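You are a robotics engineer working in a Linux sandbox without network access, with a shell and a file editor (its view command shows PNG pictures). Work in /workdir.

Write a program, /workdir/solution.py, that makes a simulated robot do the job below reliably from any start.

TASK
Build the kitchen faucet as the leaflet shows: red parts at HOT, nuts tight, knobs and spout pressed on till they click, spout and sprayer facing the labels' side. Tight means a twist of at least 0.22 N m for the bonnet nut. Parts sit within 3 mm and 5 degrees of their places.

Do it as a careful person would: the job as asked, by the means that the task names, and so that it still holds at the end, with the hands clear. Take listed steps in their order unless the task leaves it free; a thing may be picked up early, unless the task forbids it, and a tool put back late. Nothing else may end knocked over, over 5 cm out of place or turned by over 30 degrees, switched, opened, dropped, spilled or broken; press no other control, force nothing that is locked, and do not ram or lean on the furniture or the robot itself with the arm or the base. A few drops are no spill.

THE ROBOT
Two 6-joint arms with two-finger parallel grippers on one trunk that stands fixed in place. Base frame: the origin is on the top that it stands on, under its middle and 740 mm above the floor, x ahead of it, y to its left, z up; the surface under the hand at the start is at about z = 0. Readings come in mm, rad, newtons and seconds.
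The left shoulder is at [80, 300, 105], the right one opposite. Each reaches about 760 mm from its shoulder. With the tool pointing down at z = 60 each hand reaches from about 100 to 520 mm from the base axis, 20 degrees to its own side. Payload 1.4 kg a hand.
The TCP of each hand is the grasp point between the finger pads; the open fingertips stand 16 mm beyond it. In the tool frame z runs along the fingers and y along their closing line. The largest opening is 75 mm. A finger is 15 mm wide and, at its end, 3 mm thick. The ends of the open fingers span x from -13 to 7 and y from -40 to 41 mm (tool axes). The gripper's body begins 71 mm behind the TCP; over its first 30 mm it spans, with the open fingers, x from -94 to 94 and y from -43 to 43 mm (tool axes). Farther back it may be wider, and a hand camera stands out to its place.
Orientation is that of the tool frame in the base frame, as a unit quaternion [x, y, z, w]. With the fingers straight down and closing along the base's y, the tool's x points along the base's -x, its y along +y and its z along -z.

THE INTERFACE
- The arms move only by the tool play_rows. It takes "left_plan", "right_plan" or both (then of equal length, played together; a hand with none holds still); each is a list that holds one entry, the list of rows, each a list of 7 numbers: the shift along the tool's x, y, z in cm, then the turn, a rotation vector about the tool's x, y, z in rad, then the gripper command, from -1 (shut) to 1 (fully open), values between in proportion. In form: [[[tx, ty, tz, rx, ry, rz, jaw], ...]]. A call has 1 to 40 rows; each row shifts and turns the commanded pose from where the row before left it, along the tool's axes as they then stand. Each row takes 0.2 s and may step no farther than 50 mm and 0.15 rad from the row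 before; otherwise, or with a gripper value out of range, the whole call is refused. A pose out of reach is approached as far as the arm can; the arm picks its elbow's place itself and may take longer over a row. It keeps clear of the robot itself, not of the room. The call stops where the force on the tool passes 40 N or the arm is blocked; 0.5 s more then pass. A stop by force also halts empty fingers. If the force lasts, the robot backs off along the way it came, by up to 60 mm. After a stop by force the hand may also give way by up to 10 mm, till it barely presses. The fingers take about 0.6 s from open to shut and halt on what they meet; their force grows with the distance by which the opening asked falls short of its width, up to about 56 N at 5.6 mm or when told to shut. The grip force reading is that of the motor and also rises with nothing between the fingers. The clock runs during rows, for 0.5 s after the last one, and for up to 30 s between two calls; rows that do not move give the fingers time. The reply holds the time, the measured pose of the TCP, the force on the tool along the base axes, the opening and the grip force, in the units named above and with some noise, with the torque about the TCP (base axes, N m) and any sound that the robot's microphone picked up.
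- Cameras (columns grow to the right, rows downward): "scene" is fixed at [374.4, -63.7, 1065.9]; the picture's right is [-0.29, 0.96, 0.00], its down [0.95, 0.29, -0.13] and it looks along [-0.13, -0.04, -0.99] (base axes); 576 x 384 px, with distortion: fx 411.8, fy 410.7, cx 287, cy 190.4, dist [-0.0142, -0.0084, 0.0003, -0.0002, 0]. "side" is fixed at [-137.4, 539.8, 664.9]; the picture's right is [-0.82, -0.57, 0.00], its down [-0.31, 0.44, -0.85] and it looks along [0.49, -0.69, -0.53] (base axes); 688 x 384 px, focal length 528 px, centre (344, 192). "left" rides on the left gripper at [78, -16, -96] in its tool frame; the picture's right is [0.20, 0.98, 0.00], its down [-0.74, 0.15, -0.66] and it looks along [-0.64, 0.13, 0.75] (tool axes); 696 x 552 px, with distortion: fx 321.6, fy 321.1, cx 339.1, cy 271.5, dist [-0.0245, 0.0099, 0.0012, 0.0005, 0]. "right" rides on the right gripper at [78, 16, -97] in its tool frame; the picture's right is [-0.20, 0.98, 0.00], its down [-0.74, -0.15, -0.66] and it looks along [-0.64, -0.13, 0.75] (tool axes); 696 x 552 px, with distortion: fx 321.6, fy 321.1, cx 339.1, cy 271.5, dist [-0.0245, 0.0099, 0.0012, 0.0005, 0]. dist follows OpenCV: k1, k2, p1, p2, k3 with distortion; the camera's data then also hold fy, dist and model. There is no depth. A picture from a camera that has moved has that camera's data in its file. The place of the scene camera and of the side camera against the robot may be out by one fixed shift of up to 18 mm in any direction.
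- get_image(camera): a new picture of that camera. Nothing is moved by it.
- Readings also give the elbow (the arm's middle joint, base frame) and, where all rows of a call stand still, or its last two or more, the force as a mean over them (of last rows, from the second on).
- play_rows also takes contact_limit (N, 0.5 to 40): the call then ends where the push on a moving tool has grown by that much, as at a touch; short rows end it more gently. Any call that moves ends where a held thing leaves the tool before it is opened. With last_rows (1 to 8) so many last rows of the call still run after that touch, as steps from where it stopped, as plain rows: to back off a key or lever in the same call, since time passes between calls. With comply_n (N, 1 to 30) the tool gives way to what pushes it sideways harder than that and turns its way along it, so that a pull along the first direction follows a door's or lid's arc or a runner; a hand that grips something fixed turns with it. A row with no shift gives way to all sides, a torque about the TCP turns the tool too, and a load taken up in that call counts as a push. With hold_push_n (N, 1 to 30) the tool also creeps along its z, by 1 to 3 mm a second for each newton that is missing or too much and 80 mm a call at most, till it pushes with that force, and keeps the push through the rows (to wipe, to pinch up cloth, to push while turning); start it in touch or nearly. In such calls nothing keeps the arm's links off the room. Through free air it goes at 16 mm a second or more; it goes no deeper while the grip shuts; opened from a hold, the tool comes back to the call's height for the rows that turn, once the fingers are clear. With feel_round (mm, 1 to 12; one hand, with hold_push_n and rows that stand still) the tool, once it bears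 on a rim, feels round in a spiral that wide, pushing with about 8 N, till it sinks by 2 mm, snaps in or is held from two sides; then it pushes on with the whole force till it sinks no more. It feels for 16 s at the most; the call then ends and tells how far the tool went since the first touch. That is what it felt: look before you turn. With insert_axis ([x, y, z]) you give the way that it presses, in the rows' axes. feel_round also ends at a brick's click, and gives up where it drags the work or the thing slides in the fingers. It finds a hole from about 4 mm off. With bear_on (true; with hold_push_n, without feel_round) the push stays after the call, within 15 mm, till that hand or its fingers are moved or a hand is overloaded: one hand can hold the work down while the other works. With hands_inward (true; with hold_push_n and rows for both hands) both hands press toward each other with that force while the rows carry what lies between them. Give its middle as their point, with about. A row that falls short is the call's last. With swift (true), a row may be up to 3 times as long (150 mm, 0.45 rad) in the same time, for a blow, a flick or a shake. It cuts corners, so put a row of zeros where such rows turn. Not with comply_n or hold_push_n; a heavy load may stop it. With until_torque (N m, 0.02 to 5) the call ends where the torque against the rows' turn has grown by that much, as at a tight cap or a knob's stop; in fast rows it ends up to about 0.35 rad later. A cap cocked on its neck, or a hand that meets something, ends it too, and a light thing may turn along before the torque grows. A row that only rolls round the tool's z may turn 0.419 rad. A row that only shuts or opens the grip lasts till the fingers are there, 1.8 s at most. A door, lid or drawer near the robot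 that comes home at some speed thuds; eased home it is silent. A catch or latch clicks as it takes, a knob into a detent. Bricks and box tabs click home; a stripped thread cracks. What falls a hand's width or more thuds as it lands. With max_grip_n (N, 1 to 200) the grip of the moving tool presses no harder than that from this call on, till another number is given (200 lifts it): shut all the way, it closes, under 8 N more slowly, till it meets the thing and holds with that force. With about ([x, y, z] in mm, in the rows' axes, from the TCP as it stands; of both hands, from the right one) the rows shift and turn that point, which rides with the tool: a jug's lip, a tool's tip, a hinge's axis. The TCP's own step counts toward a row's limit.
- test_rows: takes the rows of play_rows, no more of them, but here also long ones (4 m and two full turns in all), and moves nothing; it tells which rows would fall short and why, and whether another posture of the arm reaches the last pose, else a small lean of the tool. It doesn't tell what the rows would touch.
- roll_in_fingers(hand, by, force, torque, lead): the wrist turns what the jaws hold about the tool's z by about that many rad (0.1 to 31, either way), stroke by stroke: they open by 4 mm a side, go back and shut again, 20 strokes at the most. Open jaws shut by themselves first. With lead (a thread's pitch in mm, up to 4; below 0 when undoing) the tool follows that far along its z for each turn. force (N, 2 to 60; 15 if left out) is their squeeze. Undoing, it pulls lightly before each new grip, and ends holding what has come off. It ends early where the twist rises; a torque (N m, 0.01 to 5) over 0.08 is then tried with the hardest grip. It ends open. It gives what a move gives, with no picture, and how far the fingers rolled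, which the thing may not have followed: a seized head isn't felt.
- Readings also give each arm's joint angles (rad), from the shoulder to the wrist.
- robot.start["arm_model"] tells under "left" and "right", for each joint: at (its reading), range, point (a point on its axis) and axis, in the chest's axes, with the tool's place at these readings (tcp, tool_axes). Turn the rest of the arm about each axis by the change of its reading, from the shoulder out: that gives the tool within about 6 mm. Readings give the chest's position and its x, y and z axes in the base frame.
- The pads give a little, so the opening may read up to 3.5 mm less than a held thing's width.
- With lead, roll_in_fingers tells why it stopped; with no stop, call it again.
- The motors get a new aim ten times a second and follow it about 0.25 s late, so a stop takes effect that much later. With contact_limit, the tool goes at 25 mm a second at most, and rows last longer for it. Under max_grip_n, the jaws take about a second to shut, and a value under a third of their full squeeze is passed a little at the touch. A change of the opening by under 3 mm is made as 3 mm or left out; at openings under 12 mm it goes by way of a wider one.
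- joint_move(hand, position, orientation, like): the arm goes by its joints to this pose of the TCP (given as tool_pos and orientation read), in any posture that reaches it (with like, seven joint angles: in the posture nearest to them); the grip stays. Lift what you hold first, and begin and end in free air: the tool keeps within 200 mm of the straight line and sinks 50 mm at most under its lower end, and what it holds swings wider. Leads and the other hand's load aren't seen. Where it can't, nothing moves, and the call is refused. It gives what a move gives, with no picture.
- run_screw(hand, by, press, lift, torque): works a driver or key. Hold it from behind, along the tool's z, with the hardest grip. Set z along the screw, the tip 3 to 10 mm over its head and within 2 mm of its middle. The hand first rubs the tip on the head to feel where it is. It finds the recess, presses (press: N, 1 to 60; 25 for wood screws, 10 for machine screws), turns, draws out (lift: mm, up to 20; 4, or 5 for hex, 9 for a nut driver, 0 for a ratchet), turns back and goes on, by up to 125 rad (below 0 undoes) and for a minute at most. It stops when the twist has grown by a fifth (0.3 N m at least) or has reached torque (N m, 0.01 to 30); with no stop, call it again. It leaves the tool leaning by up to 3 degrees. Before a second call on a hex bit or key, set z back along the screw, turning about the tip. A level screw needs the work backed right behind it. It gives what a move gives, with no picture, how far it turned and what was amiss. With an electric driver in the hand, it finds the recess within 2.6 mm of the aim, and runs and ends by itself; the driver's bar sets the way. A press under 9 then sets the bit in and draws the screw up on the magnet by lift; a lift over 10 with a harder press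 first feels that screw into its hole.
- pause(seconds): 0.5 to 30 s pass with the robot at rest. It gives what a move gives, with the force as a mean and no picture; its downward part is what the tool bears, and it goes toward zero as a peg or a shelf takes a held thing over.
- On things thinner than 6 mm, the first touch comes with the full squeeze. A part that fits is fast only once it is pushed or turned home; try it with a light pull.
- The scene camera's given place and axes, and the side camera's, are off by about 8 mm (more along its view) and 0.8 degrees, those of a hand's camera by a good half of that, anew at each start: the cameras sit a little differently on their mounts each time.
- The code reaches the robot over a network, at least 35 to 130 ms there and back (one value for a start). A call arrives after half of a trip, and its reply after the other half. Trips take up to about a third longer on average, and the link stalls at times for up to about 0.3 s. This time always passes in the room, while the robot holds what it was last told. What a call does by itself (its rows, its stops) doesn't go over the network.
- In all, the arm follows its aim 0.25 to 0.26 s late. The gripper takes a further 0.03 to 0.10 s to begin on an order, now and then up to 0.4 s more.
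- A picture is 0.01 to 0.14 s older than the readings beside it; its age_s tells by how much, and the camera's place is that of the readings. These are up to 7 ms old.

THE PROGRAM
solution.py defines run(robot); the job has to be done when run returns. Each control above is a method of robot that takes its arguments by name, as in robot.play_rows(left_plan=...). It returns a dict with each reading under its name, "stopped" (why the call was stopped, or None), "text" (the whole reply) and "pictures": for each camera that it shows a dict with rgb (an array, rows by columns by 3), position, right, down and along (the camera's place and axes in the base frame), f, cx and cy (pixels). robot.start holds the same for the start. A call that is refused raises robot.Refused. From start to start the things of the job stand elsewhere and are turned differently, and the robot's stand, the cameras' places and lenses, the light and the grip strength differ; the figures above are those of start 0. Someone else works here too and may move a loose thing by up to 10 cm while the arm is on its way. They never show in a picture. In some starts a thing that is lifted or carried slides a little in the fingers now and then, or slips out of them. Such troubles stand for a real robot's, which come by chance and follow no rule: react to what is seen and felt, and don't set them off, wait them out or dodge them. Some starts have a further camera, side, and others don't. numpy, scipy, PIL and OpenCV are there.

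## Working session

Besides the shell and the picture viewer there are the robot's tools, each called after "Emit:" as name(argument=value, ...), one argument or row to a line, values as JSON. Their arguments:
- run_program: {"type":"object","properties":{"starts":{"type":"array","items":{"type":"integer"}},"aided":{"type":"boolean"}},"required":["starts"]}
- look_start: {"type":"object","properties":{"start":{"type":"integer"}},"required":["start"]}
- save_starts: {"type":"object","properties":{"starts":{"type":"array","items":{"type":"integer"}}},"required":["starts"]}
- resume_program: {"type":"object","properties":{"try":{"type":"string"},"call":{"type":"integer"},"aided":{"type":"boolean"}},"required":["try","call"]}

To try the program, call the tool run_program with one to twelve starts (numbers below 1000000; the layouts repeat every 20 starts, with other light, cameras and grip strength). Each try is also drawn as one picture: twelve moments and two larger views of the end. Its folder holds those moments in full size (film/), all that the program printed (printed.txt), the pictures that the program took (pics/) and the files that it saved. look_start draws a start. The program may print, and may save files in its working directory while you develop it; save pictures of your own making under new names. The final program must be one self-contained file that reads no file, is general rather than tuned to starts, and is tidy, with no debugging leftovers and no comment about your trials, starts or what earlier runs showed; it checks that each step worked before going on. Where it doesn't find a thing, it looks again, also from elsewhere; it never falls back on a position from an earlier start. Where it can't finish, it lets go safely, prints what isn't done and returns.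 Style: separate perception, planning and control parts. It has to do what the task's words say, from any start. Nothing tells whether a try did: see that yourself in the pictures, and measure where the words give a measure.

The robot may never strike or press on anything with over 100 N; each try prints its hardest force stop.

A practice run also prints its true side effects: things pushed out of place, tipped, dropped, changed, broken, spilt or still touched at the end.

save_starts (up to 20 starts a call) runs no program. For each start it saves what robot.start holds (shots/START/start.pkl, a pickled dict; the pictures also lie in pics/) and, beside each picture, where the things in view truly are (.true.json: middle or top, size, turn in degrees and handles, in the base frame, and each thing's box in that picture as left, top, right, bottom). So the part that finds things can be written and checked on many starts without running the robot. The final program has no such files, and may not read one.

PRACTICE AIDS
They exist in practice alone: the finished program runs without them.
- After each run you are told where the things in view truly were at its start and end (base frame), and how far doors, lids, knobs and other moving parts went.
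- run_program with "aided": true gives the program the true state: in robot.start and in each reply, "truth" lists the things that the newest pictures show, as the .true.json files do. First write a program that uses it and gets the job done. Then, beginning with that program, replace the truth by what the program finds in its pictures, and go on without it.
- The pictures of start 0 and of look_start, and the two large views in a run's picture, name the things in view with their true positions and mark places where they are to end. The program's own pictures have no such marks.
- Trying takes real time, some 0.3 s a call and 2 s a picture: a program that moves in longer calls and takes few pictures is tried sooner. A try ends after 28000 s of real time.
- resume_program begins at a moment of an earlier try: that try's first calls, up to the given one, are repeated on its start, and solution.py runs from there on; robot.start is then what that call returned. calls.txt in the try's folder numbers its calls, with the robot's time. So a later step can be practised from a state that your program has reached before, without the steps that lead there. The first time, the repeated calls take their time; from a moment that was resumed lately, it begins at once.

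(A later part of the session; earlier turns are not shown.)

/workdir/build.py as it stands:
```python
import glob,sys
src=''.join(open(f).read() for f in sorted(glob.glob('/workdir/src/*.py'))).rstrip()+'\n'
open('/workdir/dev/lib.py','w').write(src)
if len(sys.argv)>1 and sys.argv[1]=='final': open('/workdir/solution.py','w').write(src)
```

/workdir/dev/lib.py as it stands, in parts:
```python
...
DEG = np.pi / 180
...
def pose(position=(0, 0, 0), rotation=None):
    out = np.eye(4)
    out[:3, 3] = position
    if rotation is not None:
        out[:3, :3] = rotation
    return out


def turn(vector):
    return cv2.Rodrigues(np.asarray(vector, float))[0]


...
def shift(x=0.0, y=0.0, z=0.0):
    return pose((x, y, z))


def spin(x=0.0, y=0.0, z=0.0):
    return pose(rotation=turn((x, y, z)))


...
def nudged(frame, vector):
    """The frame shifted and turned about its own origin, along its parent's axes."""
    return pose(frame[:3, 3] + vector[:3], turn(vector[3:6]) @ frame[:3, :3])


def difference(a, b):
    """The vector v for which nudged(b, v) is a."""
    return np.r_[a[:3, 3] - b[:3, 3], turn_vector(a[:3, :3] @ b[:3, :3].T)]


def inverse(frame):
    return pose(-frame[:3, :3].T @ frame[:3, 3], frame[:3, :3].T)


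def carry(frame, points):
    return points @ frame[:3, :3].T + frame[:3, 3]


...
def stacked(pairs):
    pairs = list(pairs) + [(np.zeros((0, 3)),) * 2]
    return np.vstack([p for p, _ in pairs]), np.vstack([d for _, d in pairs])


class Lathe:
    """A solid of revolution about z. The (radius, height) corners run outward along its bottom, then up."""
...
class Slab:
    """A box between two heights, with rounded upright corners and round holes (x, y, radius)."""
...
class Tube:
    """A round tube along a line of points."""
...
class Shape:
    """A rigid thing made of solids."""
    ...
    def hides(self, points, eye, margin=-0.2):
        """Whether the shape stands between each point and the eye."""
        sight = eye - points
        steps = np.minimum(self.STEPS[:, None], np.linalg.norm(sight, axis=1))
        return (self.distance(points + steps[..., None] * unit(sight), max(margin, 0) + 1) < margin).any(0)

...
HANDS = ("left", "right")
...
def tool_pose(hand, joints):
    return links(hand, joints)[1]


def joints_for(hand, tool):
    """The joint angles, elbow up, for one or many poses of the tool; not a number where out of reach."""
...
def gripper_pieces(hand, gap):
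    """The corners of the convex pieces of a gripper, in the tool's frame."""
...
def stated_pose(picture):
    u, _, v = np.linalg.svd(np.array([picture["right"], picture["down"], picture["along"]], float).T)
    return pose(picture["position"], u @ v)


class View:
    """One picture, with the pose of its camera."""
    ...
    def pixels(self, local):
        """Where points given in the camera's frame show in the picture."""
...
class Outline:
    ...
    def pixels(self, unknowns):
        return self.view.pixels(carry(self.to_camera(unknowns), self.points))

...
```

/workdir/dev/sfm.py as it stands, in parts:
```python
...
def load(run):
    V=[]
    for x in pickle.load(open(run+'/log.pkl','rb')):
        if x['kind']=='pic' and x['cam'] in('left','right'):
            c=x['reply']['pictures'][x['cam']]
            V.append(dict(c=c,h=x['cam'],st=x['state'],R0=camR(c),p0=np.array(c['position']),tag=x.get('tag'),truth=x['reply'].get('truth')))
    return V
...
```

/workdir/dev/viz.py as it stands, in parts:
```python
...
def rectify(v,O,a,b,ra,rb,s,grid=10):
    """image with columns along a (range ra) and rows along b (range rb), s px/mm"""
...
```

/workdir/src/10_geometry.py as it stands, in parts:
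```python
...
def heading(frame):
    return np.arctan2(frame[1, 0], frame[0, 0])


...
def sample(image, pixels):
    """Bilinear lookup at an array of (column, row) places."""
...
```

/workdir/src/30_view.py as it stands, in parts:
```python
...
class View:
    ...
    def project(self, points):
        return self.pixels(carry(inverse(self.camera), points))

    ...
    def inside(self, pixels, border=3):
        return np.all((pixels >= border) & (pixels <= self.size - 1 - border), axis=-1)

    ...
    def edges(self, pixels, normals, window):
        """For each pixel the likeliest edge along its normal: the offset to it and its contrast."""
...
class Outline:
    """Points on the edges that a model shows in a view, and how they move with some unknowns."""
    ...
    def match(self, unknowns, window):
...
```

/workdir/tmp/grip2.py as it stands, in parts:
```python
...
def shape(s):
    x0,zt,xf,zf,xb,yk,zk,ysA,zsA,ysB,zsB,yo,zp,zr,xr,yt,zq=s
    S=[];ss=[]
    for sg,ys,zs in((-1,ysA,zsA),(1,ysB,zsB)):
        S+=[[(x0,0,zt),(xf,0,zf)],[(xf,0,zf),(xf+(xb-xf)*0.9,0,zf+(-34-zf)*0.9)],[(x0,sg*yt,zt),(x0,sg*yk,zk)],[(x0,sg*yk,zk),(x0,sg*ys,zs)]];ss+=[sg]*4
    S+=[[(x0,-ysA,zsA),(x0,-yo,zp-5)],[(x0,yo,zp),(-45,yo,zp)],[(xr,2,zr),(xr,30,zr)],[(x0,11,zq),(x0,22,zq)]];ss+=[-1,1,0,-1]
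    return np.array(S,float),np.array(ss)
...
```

View /workdir/tmp/a.png

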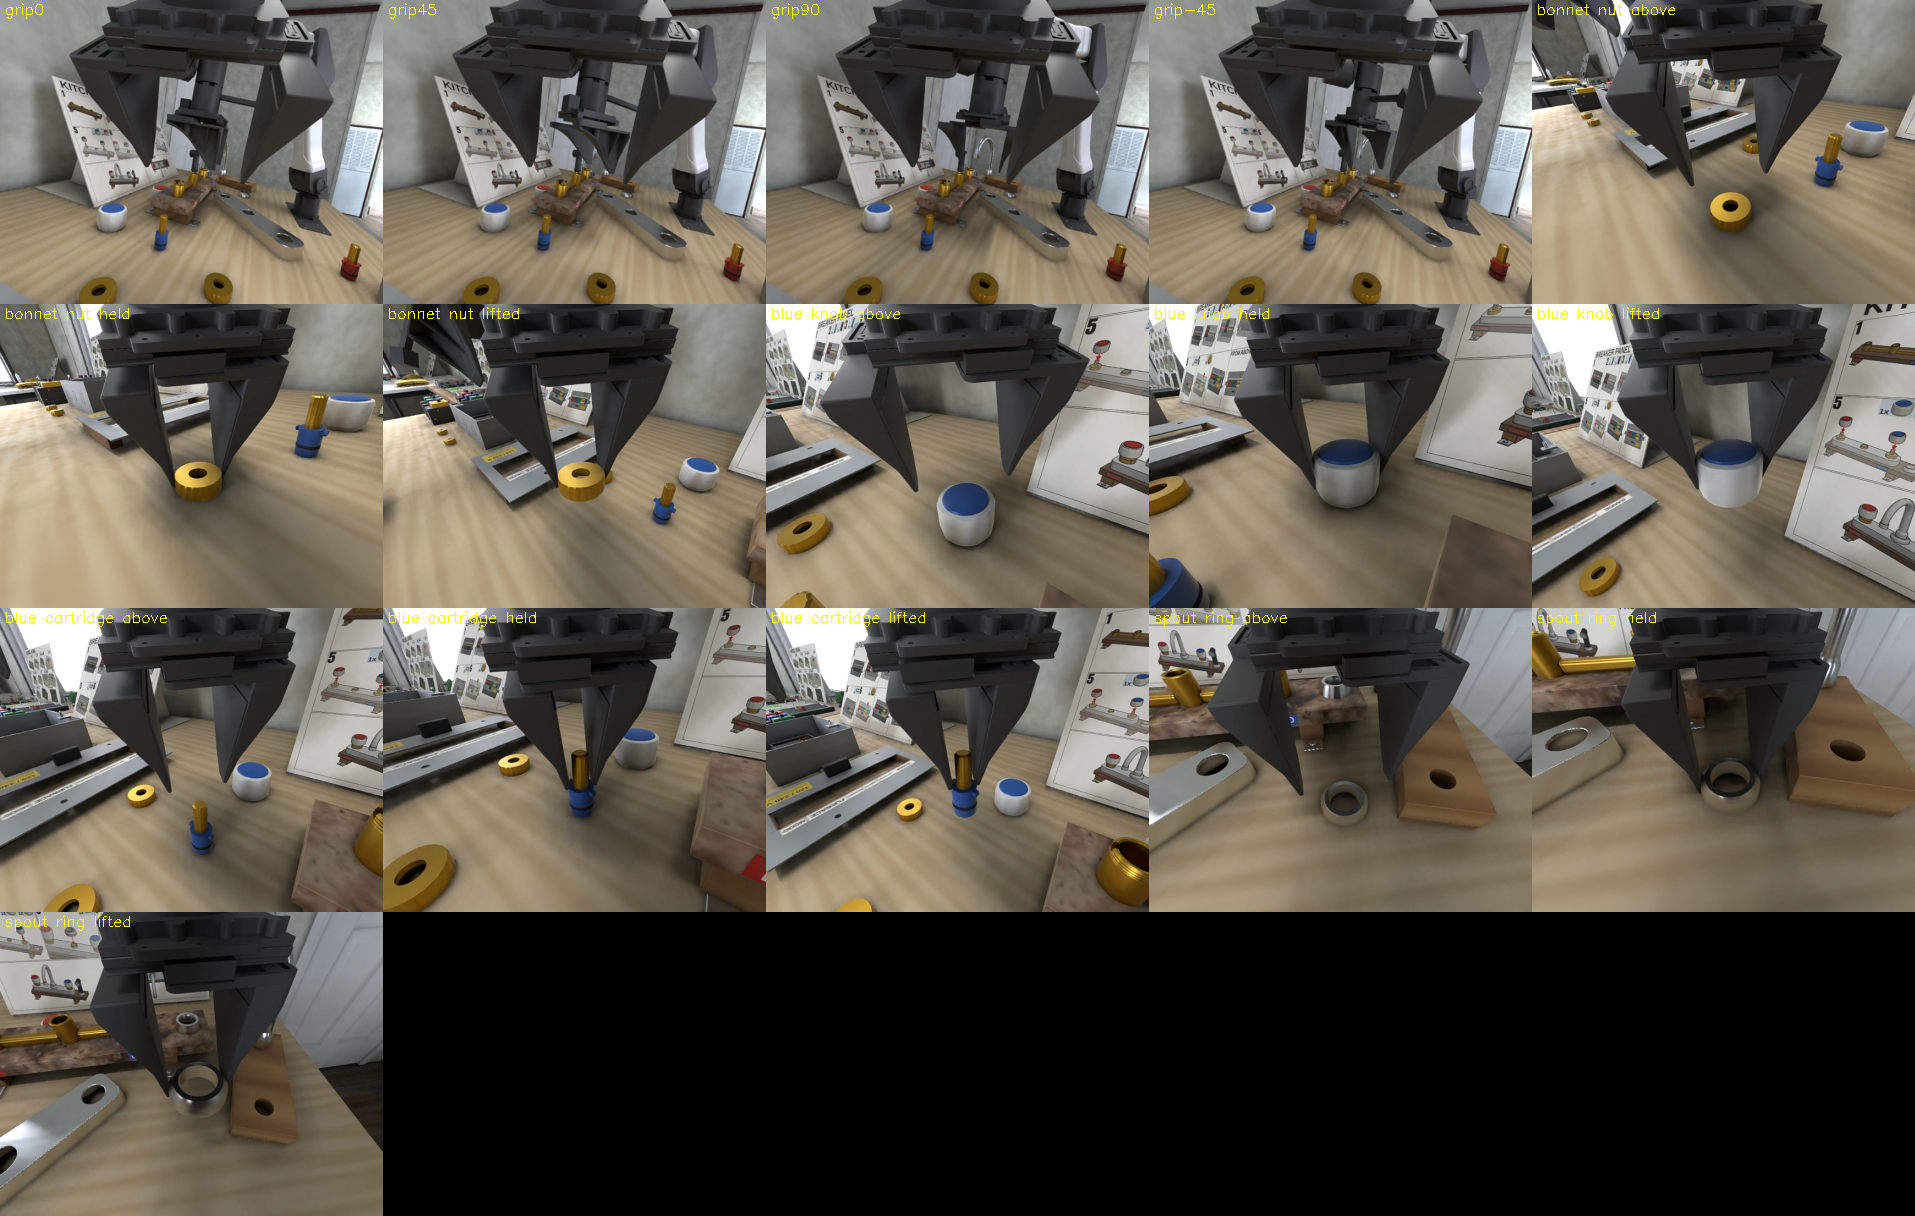

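```bash
cd /workdir; cat > dev/kit.py <<'E'
from lib import *
P0=dict(sx0=-41.5,sx1=41.5,sy0=-203,sy1=141,sz0=31,sz1=46, so=13.5,si=10.4,st=78,sco=12.7,sci=10.9,ch=0.8, co=13.5,ci=10.4,ct=78,gy=-172,gb=19,gt=16,gi=12,gz=60,bw=6.5,bz=58,
 pl=129,pw=27,ph=25,pr=22,po=14.5,pc=14.5,
 cr=9.75,cz=24,sr=5.75,cT=54,o0=7,o1=9.5,lw=2,lr=13,l0=20,
 nr=17.5,nh=12,ni=6.5,nc=16.5,nz=11,
 kb=18,kb2=21,kz0=3,kr=23.3,kz1=30,kt=21.5,kz2=35,kc=18,kh=37,
 rr=21,rz=7,rt=17,rh=15,ri=14,
 hr=13.5,hz0=26,hz1=46,hz2=56,hr2=11,tr=9.5,tz=120,ta=60,te=105,ar=11.5,a0=90,a1=104,
 yr=11,yz=30,yf=17,yfz=35,yh=14,yhz=42,yt=13.5,ytz=100,yb=15,yl0=-32,yl1=14,yhc=105,yp=0.0,yk=14,lz0=60,lz1=104,lx=19,
 hw=35,hl=85,hh=30,hy=55,hor=11.5,hor2=11.5)
def kit(p):
    class A: pass
    a=A();a.__dict__.update(p);K={}
    def sock(y,o,i,t): return Lathe([(i,a.sz1),(o,a.sz1),(o,t-a.ch),(o-a.ch,t),(i+a.ch,t),(i,t-a.ch)],'brass',shift(0,y,0))
    K['body']=[Slab((a.sx0,a.sx1),(a.sy0,a.sy1),(a.sz0,a.sz1),'stone'),sock(101.6,a.so,a.si,a.st),sock(-101.6,a.so,a.si,a.st),sock(0,a.co,a.ci,a.ct),
       Lathe([(a.gi,a.sz1),(a.gb,a.sz1),(a.gt,a.gz),(a.gi,a.gz)],'chrome',shift(0,a.gy,0))]
    K['plate']=[Slab((-a.pw,a.pw),(-a.pl,a.pl),(0,a.ph),'chrome',a.pr,[(0,101.6,a.po),(0,0,a.pc),(0,-101.6,a.po)])]
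    K['cart']=[Lathe([(0,0),(a.cr,0),(a.cr,a.cz),(a.sr,a.cz),(a.sr,a.cT),(0,a.cT)],'x'),Slab((-a.lw,a.lw),(-a.lr,a.lr),(a.l0,a.cz),'x')]
    K['nut']=[Lathe([(13.5,0),(a.nr,0),(a.nr,a.nz),(a.nc,a.nh),(a.ni,a.nh),(a.ni,a.nh-2.5),(13.5,a.nh-2.5)],'brass')]
    K['knob']=[Lathe([(0,0),(a.kb,0),(a.kb2,a.kz0),(a.kr,a.kz1),(a.kt,a.kz2),(a.kc,a.kz2+.3),(a.kc-.1,a.kh-1.2),(0,a.kh)],'white')]
    K['ring']=[Lathe([(a.ri,0),(a.rr,0),(a.rr-.01,a.rz),(a.rt,a.rh),(a.ri,a.rh)],'chrome')]
    t=np.linspace(0,np.pi,25);arc=np.c_[a.ta*(np.cos(t)-1),0*t,a.tz+a.ta*np.sin(t)]
    K['spout']=[Lathe([(0,a.hz0),(a.hr,a.hz0),(a.hr,a.hz1),(a.hr2,a.hz2),(0,a.hz2)],'c'),Tube(np.vstack([[0,0,a.hz2],arc,[-2*a.ta,0,a.a1+8]]),a.tr,'c'),Lathe([(0,a.a0),(a.ar,a.a0),(a.ar,a.a1),(0,a.a1)],'c',shift(-2*a.ta,0,0))]
    K['sprayer']=[Lathe([(0,0),(a.yr,0),(a.yr,a.yz),(a.yf,a.yz),(a.yf,a.yfz),(a.yh,a.yhz),(a.yt,a.ytz),(0,a.ytz)],'k'),Lathe([(0,a.yl0),(a.yb,a.yl0),(a.yk,a.yl1),(0,a.yl1)],'k',shift(0,0,a.yhc)@spin(0,np.pi/2+a.yp/50,0))]
    K['holder']=[Slab((-a.hw,a.hw),(-a.hl,a.hl),(0,a.hh),'wood',0,[(0,a.hy,a.hor),(0,-a.hy,a.hor2)])]
    return K
E
cat > dev/shapefit.py <<'E'
import sys,pickle,re,os;sys.path.insert(0,'/workdir/dev')
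from kit import *
np.set_printoptions(precision=2,suppress=True,linewidth=200)
def nom(h):
    u,_,v=np.linalg.svd(np.array([[-0.203,0.979,0],[-0.739,-0.1535,-0.656],[-0.642,-0.133,0.755]]).T);N=pose((78,17,-96),u@v)
    return N if h=='right' else np.diag([1,-1,1,1.])@N@np.diag([-1,1,1,1.])
def rp(st,h): return pose(st[h+'_tool_pos'],Rotation.from_quat(st[h+'_orientation']).as_matrix())
def levers(h,q):
    T=tool_pose(h,q+np.vstack([np.zeros(6),1e-3*np.eye(6)]));z=T[:,2,:3]@[-44,0,-110]+T[:,2,3]
    return -(z[1:]-z[0])/1e-3/300
def gmask(v,h,gap,mount,grow=7):
    m=np.zeros(v.rgb.shape[:2],np.uint8)
    for pc in gripper_pieces(h,gap): cv2.fillConvexPoly(m,cv2.convexHull(np.round(v.pixels(carry(inverse(mount),pc))).astype(np.int32)),1)
    return cv2.dilate(m,np.ones((grow,grow),np.uint8))
def pics(run):
    return [x for x in pickle.load(open(f'/workdir/runs/{run}/log.pkl','rb')) if x['kind']=='pic' and x['cam'] in HANDS]
def Z(x,y,yaw,z=0): return pose((x,y,z),turn((0,0,yaw*DEG)))
if __name__=='__main__':
  sp=Z(352,-420,162,7)@spin(0,0,np.pi/2)@shift(59,0,0)
  TH=dict(body=('body',Z(374,-193,-5)),plate=('plate',Z(219,-155,40)),rc=('cart',Z(63,-55,103)),bc=('cart',Z(349,22,-7)),ring=('ring',Z(233,-355,0)),sprayer=('sprayer',Z(457,-458,77+90)@shift(7.5,0,0)),
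    n1=('nut',Z(249,62,0)),n2=('nut',Z(363,127,0)),rk=('knob',Z(441,-144,0)),bk=('knob',Z(452,14,0)),spout=('spout',sp),holder=('holder',Z(281,-461,-108)))
  print(TH['spout'][1],TH['sprayer'][1])
  items=[]
  for run in ('004_start0','005_start0','008_start0'):
    gone=set()
    for i,x in enumerate(pics(run)):
        h=x['cam'];tag=x.get('tag') or ''
        if run[2]=='5':
            if not re.search('above| at',tag): continue
            gone={'bonnet':[],'blue k':['n1'],'blue c':['n1','bk'],'spout ':['n1','bk','bc']}[tag[:6]]
        if run[2]=='8' and tag in('p5','p6','p7','plate under','plate under2','s8','s9','s5b'): continue
        c=x['reply']['pictures'][h];items.append(dict(run=run,i=i,h=h,tag=tag,c=c,st=x['state'],gone=gone,gap=x['state'][h+'_finger_gap']))
  for h in HANDS:
    ms=[inverse(rp(it['st'],h))@stated_pose(it['c']) for it in items if it['h']==h];m=nudged(ms[0],np.median([difference(a,ms[0]) for a in ms],0));print(h,difference(m,nom(h)))
    for it in items:
        if it['h']==h: it['q']=joints_for(h,stated_pose(it['c'])@inverse(m));it['lev']=levers(h,it['q']);it['v']=View(it['c'],None)
  pickle.dump((TH,items),open('/workdir/tmp/items.pkl','wb'));print(len(items))
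E
python3 build.py; python3 dev/shapefit.py
```

```text
[[  -0.31    0.95    0.    333.77]
 [  -0.95   -0.31    0.   -476.11]
 [   0.      0.      1.      7.  ]
 [   0.      0.      0.      1.  ]] [[  -0.97   -0.22    0.    449.69]
 [   0.22   -0.97    0.   -456.31]
 [   0.      0.      1.      0.  ]
 [   0.      0.      0.      1.  ]]
left [ 0.14  0.3  -0.47 -0.    0.    0.  ]
right [ 0.01 -0.05  0.29 -0.   -0.    0.  ]
59
```

```bash
cd /workdir; cat > dev/shapefit2.py <<'E'
from shapefit import *
import time
TH,items=pickle.load(open('/workdir/tmp/items.pkl','rb'))
names=list(P0);tn=list(TH);nS=len(names);N=len(items)
A0={'right':np.r_[np.array([0.9,0.4,0.3,-0.6,0.2,-1.8])*DEG,np.zeros(6),0.3,-0.1,-3.5,0,0,0],'left':np.r_[np.array([0.6,0.6,0.2,1.7,0.4,1.1])*DEG,np.zeros(6),4.6,-0.9,-6.7,0,0,0]}
try: S=pickle.load(open('/workdir/tmp/state.pkl','rb'));S['p']={k:S['p'].get(k,P0[k]) for k in P0}
except Exception: S=dict(p=dict(P0),A={h:A0[h].copy() for h in HANDS},W=np.zeros((N,6)),T=np.zeros((len(tn),6)))
def cam(it,a,w): return nudged(tool_pose(it['h'],it['q']+a[:6]+a[6:12]*it['lev']),w)@nudged(nom(it['h']),a[12:])
def raw(sol,eye,sp):
    return stacked((carry(s.frame,p),d@s.frame[:3,:3].T) for s in sol for p,d in [s.edges(carry(inverse(s.frame),eye),sp)])
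def tp(k): return nudged(TH[tn[k]][1],S['T'][k])
def outl(j,K,SH):
    it=items[j];v=it['v'];v.camera=cam(it,S['A'][it['h']],S['W'][j]);eye=v.camera[:3,3];out=[]
    if 'm' not in it: it['m']=gmask(v,it['h'],it['gap'],nudged(nom(it['h']),A0[it['h']][12:]))
    for k,n in enumerate(tn):
        if n in it['gone']: continue
        T=tp(k);kind=TH[n][0];mid=carry(inverse(v.camera)@T,SH[kind].middle)
        if mid[2]<20 or np.linalg.norm(mid)>480 or not v.inside(v.pixels(mid),-SH[kind].radius*320/mid[2]): continue
        e=carry(inverse(T),eye);sp=max(1.5,round(np.linalg.norm(mid)/100,1));p,d=raw(K[kind],e,sp)
        w=carry(T,p);px=v.project(w);keep=v.inside(px)&(carry(inverse(v.camera),w)[:,2]>20)
        keep[keep]=sample(it['m'],px[keep])==0
        if not keep.any(): continue
        keep[keep]=~SH[kind].hides(p[keep],e)
        for k2,n2 in enumerate(tn):
            if k2!=k and n2 not in it['gone'] and keep.any(): I=inverse(tp(k2));keep[keep]=~SH[TH[n2][0]].hides(carry(I,w[keep]),carry(I,eye),1.0)
        if keep.sum()>5: o=Outline(v,p[keep],d[keep],lambda x,F=inverse(v.camera)@T:F);o.k,o.kind,o.e,o.sp,o.keep=k,kind,e,sp,keep;out.append(o)
    return out
def step(win,shape):
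    K=kit(S['p']);SH={k:Shape(*v) for k,v in K.items()};n=nS+36+6*len(tn)+6*N;H=np.zeros((n,n));g=np.zeros(n);res={}
    KP={nm:kit({**S['p'],nm:S['p'][nm]+2e-3}) for nm in names} if shape else {}
    def same(a,b): return pickle.dumps([{k:v for k,v in s.__dict__.items() if k!='field'} for s in a])==pickle.dumps([{k:v for k,v in s.__dict__.items() if k!='field'} for s in b])
    dep={kind:[i for i,nm in enumerate(names) if shape and not same(K[kind],KP[nm][kind])] for kind in K};rows=[]
    for j,it in enumerate(items):
        h=it['h'];a=S['A'][h];w=S['W'][j];v=it['v'];C=cam(it,a,w);st=np.r_[[1e-5]*12,[1e-3]*3,[1e-5]*3,[1e-3]*3,[1e-5]*3]
        JC=np.array([difference(cam(it,a+e[:18],w+e[18:]),C) for e in np.diag(st)]).T/st
        for o in outl(j,K,SH):
            o.match(None,win);T=tp(o.k);f=lambda C,T,p:np.sum((v.pixels(carry(inverse(C)@T,p))-o.found)*o.normals,1);r=f(C,T,o.points);s6=st[18:]
            Jc=np.array([f(nudged(C,e),T,o.points)-r for e in np.diag(s6)]).T/s6;Jt=np.array([f(C,nudged(T,e),o.points)-r for e in np.diag(s6)]).T/s6
            Js=[]
            for i in dep[o.kind]:
                p=raw(KP[names[i]][o.kind],o.e,o.sp)[0];d=(f(C,T,p[o.keep])-r)/2e-3 if len(p)==len(o.keep) else 0*r
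                Js.append(np.where(abs(d)<30,d,0))
            J=np.c_[np.array(Js).T.reshape(len(r),-1),Jc@JC,Jt];b=nS+18*HANDS.index(h);b2=nS+36+6*len(tn)+6*j
            idx=np.r_[dep[o.kind],b:b+18,b2:b2+6,nS+36+6*o.k:nS+42+6*o.k].astype(int);rows.append((idx,J,r,o.weights));res.setdefault(tn[o.k],[]).append(r[o.weights>.3])
    sT={n:np.r_[.5,.5,.1,.001,.001,.01] for n in tn};sT['body']=np.r_[10,10,1e-3,1e-5,1e-5,.05];sT['spout']=np.r_[3,3,.2,.02,.02,.02];sT['sprayer']=np.r_[3,3,.1,.001,.001,.02]
    sig=np.r_[[2.5]*nS,np.tile(np.r_[[.03]*6,[.01]*6,[.4]*3,[.005]*3],2),np.concatenate([sT[n] for n in tn]),np.tile([.4]*3+[.002]*3,N)]
    x0=np.r_[[S['p'][k]-P0[k] for k in names],np.concatenate([S['A'][h]-np.r_[np.zeros(12),A0[h][12:]] for h in HANDS]),S['T'].ravel(),S['W'].ravel()];dx=np.zeros(n)
    for sc in np.maximum(win*np.array([.6,.4,.3,.2]),.5):
        H=np.diag(1/sig**2);g=(x0+dx)/sig**2
        for idx,J,r,wt in rows:
            m=r+J@dx[idx];w=wt/(1+(m/sc)**2)**2/1.5**2;H[np.ix_(idx,idx)]+=J.T@(J*w[:,None]);g[idx]+=J.T@(w*m)
        if not shape: H[range(nS),range(nS)]=1e12
        dx-=np.linalg.solve(H,g)
    for i,k in enumerate(names): S['p'][k]+=dx[i]
    for i,h in enumerate(HANDS): S['A'][h]+=dx[nS+18*i:nS+18*i+18]
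    S['T']+=dx[nS+36:nS+36+6*len(tn)].reshape(-1,6);S['W']+=dx[nS+36+6*len(tn):].reshape(-1,6);S['sd']=np.sqrt(np.diag(np.linalg.inv(H)))[:nS]
    print(win,{k:round(float(np.median(abs(np.concatenate(v)))),2) for k,v in res.items()},flush=True)
def draw(j,s=1,box=None):
    K=kit(S['p']);SH={k:Shape(*v) for k,v in K.items()};O=outl(j,K,SH);v=items[j]['v']
    if isinstance(box,str): u=np.vstack([o.pixels(None) for o in O if tn[o.k]==box]);lo=np.maximum(u.min(0)-8,0).astype(int);hi=(u.max(0)+8).astype(int);box=[*lo,*hi];s=s/max(hi-lo)
    box=box or [0,0,696,552];im=cv2.resize(cv2.convertScaleAbs(items[j]['c']['rgb'][box[1]:box[3],box[0]:box[2],::-1],alpha=1.4),None,fx=s,fy=s,interpolation=cv2.INTER_CUBIC)
    for o in O:
        for u in o.pixels(None): cv2.circle(im,tuple(np.round((u-box[:2]+.5)*s-.5).astype(int)),1 if s>1.5 else 0,(0,255,0),-1)
    im=im[::-1,::-1].copy();cv2.putText(im,str(j),(4,14),0,.5,(0,255,255));return im
def sheet(ims,cols):
    H=max(i.shape[0] for i in ims);W=max(i.shape[1] for i in ims);ims=[cv2.copyMakeBorder(i,0,H-i.shape[0],0,W-i.shape[1],0) for i in ims]
    while len(ims)%cols: ims.append(0*ims[0])
    cv2.imwrite('/workdir/tmp/a.png',np.vstack([np.hstack(ims[k:k+cols]) for k in range(0,len(ims),cols)]))
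def report():
    print({k:(round(float(S['p'][k]),1),round(float(s),1)) for k,s in zip(names,S['sd'])})
    for h in HANDS: a=S['A'][h];print(h,a[:6]/DEG,a[6:12]/DEG,a[12:15],a[15:]/DEG)
    print('wobble',S['W'][:,:3].std(0),S['W'][:,3:].std(0)/DEG)
    for k,n in enumerate(tn): print(n,tp(k)[:3,3],round(heading(tp(k))/DEG,1),end='; ')
    pickle.dump(S,open('/workdir/tmp/state.pkl','wb'))
E
cd dev; rm -f ../tmp/state.pkl; time python3 - <<'E'
from shapefit2 import *
sheet([draw(j) for j in (0,4,10,27,45,55)],3)
E
```

```text
real	0m1.170s
user	0m1.035s
sys	0m0.333s
```

View /workdir/tmp/a.png

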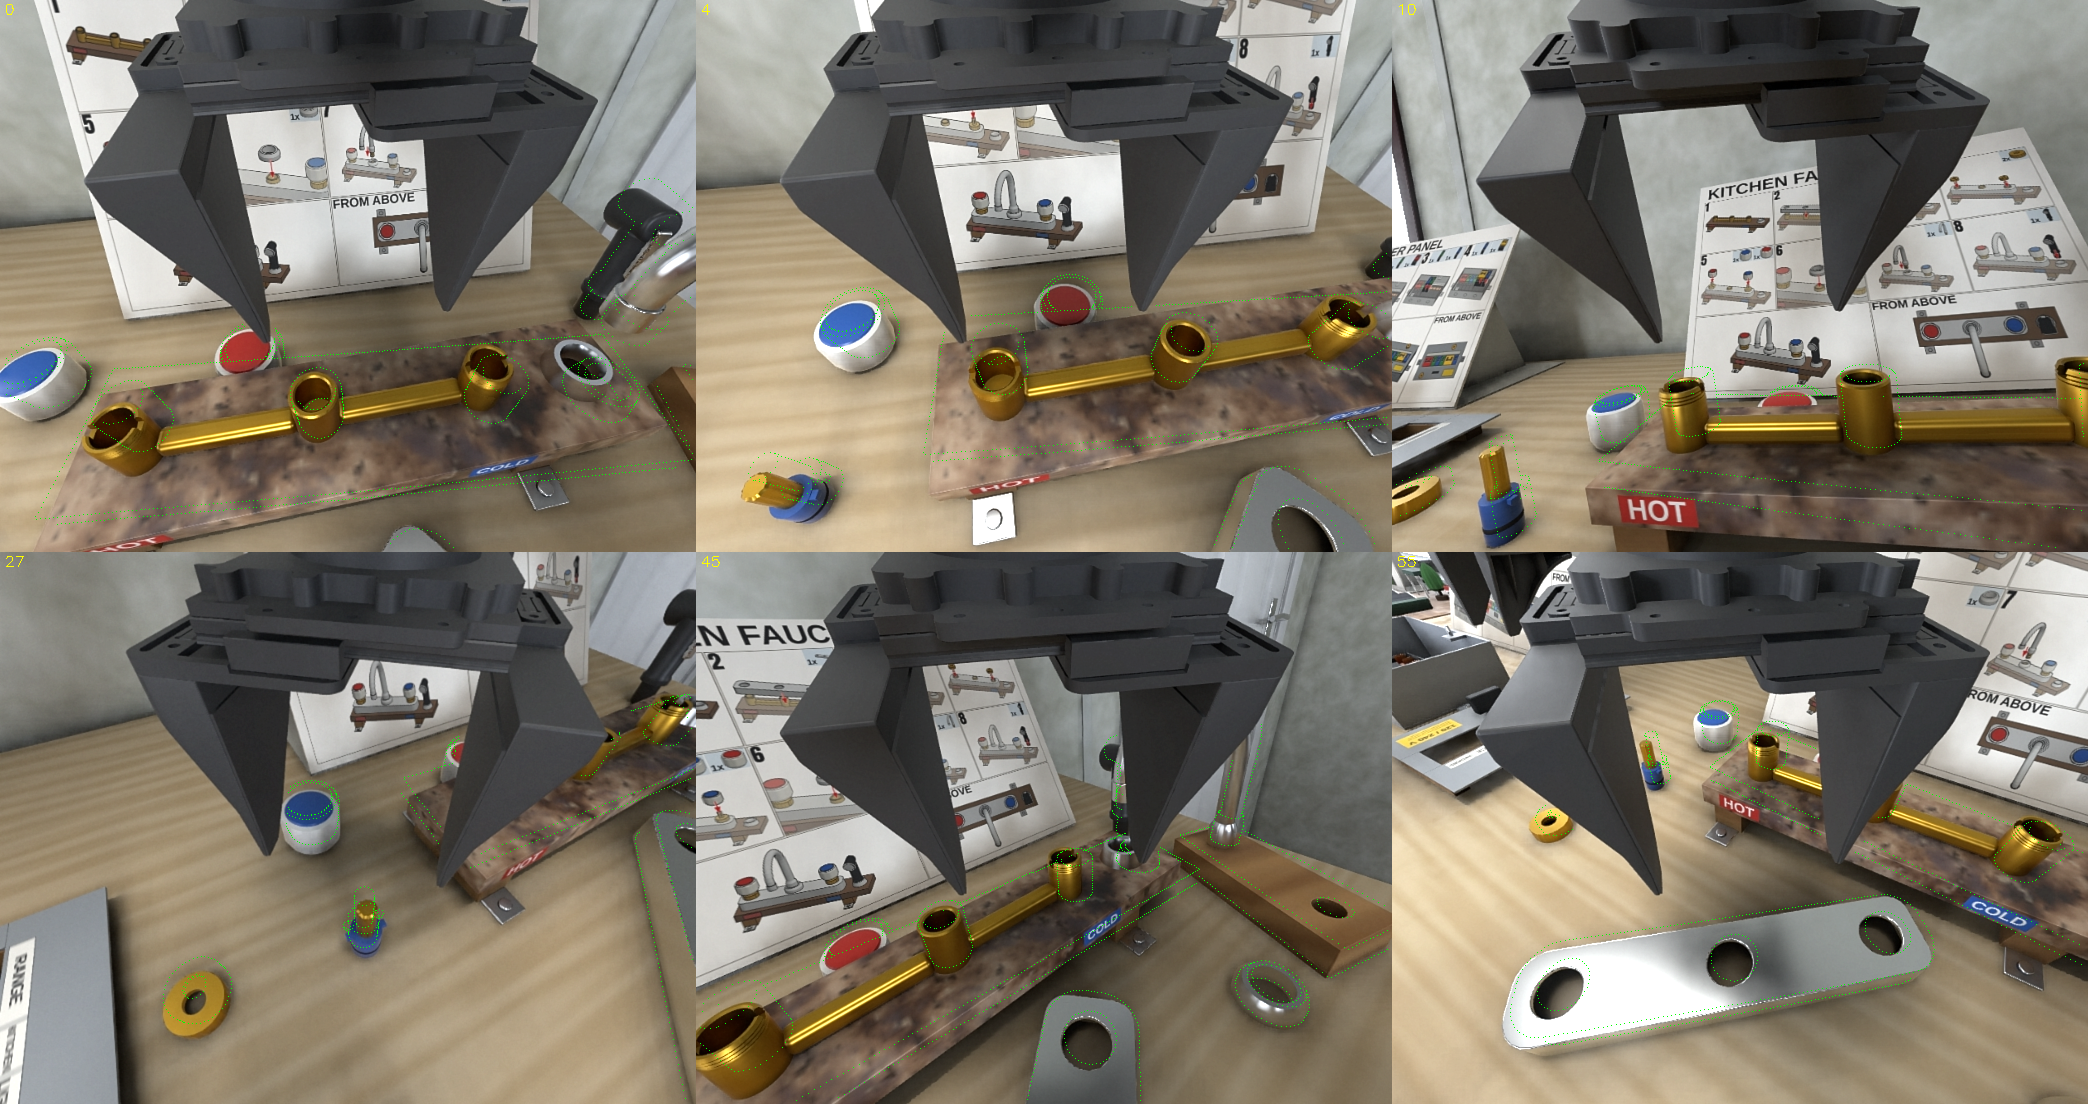

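```bash
cd /workdir/dev; rm -f ../tmp/state.pkl; time python3 - <<'E'
from shapefit2 import *
old=[it['gone'] for it in items]
for it in items: it['gone']=list(it['gone'])+['body']
for w in (12,10,8,6,4,3): step(w,False)
report()
from viz import rectify
ims=[]
for j in (0,11,55):
    it=items[j];C=cam(it,S['A'][it['h']],S['W'][j]);ims.append(rectify(dict(p=C[:3,3],R=C[:3,:3],c=it['c']),[372,-193,46],[0,-1,0],[-1,0,0],(-170,230),(-70,90),4,10))
sheet(ims,1)
E
```

```text
12 {'plate': 3.11, 'sprayer': 4.84, 'rk': 4.14, 'bk': 5.75, 'spout': 5.2, 'holder': 4.47, 'bc': 4.52, 'ring': 2.37, 'n2': 4.66, 'n1': 4.94, 'rc': 4.77}
10 {'plate': 0.69, 'sprayer': 2.23, 'rk': 2.39, 'bk': 2.01, 'spout': 3.11, 'holder': 0.35, 'bc': 3.22, 'ring': 1.38, 'n2': 4.1, 'n1': 3.93, 'rc': 1.39}
8 {'plate': 0.57, 'sprayer': 1.39, 'rk': 1.68, 'bk': 1.25, 'spout': 2.36, 'holder': 0.26, 'bc': 2.24, 'ring': 1.14, 'n2': 2.98, 'n1': 1.98, 'rc': 0.89}
6 {'plate': 0.54, 'sprayer': 1.1, 'rk': 1.37, 'bk': 1.06, 'spout': 1.69, 'holder': 0.23, 'bc': 1.19, 'ring': 1.12, 'n2': 0.95, 'n1': 0.79, 'rc': 0.71}
4 {'plate': 0.5, 'sprayer': 1.0, 'rk': 1.07, 'bk': 0.91, 'spout': 1.17, 'holder': 0.22, 'bc': 0.67, 'ring': 1.04, 'n2': 0.5, 'n1': 0.48, 'rc': 0.71}
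3 {'plate': 0.48, 'sprayer': 0.92, 'rk': 0.91, 'bk': 0.86, 'spout': 0.93, 'holder': 0.22, 'bc': 0.57, 'ring': 0.99, 'n2': 0.44, 'n1': 0.4, 'rc': 0.85}
{'sx0': (-41.5, 0.0), 'sx1': (41.5, 0.0), 'sy0': (-203.0, 0.0), 'sy1': (141.0, 0.0), 'sz0': (31.0, 0.0), 'sz1': (46.0, 0.0), 'so': (13.5, 0.0), 'si': (10.4, 0.0), 'st': (78.0, 0.0), 'sco': (12.7, 0.0), 'sci': (10.9, 0.0), 'ch': (0.8, 0.0), 'co': (13.5, 0.0), 'ci': (10.4, 0.0), 'ct': (78.0, 0.0), 'gy': (-172.0, 0.0), 'gb': (19.0, 0.0), 'gt': (16.0, 0.0), 'gi': (12.0, 0.0), 'gz': (60.0, 0.0), 'bw': (6.5, 0.0), 'bz': (58.0, 0.0), 'pl': (129.0, 0.0), 'pw': (27.0, 0.0), 'ph': (25.0, 0.0), 'pr': (22.0, 0.0), 'po': (14.5, 0.0), 'pc': (14.5, 0.0), 'cr': (9.8, 0.0), 'cz': (24.0, 0.0), 'sr': (5.8, 0.0), 'cT': (54.0, 0.0), 'o0': (7.0, 0.0), 'o1': (9.5, 0.0), 'lw': (2.0, 0.0), 'lr': (13.0, 0.0), 'l0': (20.0, 0.0), 'nr': (17.5, 0.0), 'nh': (12.0, 0.0), 'ni': (6.5, 0.0), 'nc': (16.5, 0.0), 'nz': (11.0, 0.0), 'kb': (18.0, 0.0), 'kb2': (21.0, 0.0), 'kz0': (3.0, 0.0), 'kr': (23.3, 0.0), 'kz1': (30.0, 0.0), 'kt': (21.5, 0.0), 'kz2': (35.0, 0.0), 'kc': (18.0, 0.0), 'kh': (37.0, 0.0), 'rr': (21.0, 0.0), 'rz': (7.0, 0.0), 'rt': (17.0, 0.0), 'rh': (15.0, 0.0), 'ri': (14.0, 0.0), 'hr': (13.5, 0.0), 'hz0': (26.0, 0.0), 'hz1': (46.0, 0.0), 'hz2': (56.0, 0.0), 'hr2': (11.0, 0.0), 'tr': (9.5, 0.0), 'tz': (120.0, 0.0), 'ta': (60.0, 0.0), 'te': (105.0, 0.0), 'ar': (11.5, 0.0), 'a0': (90.0, 0.0), 'a1': (104.0, 0.0), 'yr': (11.0, 0.0), 'yz': (30.0, 0.0), 'yf': (17.0, 0.0), 'yfz': (35.0, 0.0), 'yh': (14.0, 0.0), 'yhz': (42.0, 0.0), 'yt': (13.5, 0.0), 'ytz': (100.0, 0.0), 'yb': (15.0, 0.0), 'yl0': (-32.0, 0.0), 'yl1': (14.0, 0.0), 'yhc': (105.0, 0.0), 'yp': (0.0, 0.0), 'yk': (14.0, 0.0), 'lz0': (60.0, 0.0), 'lz1': (104.0, 0.0), 'lx': (19.0, 0.0), 'hw': (35.0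, 0.0), 'hl': (85.0, 0.0), 'hh': (30.0, 0.0), 'hy': (55.0, 0.0), 'hor': (11.5, 0.0), 'hor2': (11.5, 0.0)}
left [ 0.38  0.98 -2.29  1.39 -0.61  2.26] [ 0.   -0.15  1.83  0.8   0.21  0.  ] [ 4.48 -0.52 -7.11] [ 0.87  0.4  -0.35]
right [ 0.39 -1.08  0.62 -0.98  0.4  -1.56] [0.   0.54 0.17 0.47 0.94 0.  ] [ 0.57  0.01 -4.91] [ 0.17 -0.11 -0.12]
wobble [0.44 0.44 0.3 ] [0.11 0.08 0.1 ]
body [ 374. -193.    0.] -5.0; plate [ 218.77 -155.28   -0.03] 40.5; rc [ 61.62 -55.53   0.03] 103.0; bc [348.33  22.03   0.34] -6.9; ring [ 233.92 -355.8     0.06] 0.0; sprayer [ 452.16 -457.83    0.03] 168.0; n1 [247.8   62.41  -0.01] 0.0; n2 [362.64 127.85  -0.02] 0.0; rk [ 441.21 -144.61   -0.08] 0.0; bk [450.25  13.22  -0.26] -0.0; spout [ 337.84 -476.81    6.59] -109.7; holder [ 281.57 -461.48   -0.04] -107.9; 
real	0m11.677s
user	0m12.092s
sys	0m0.448s
```

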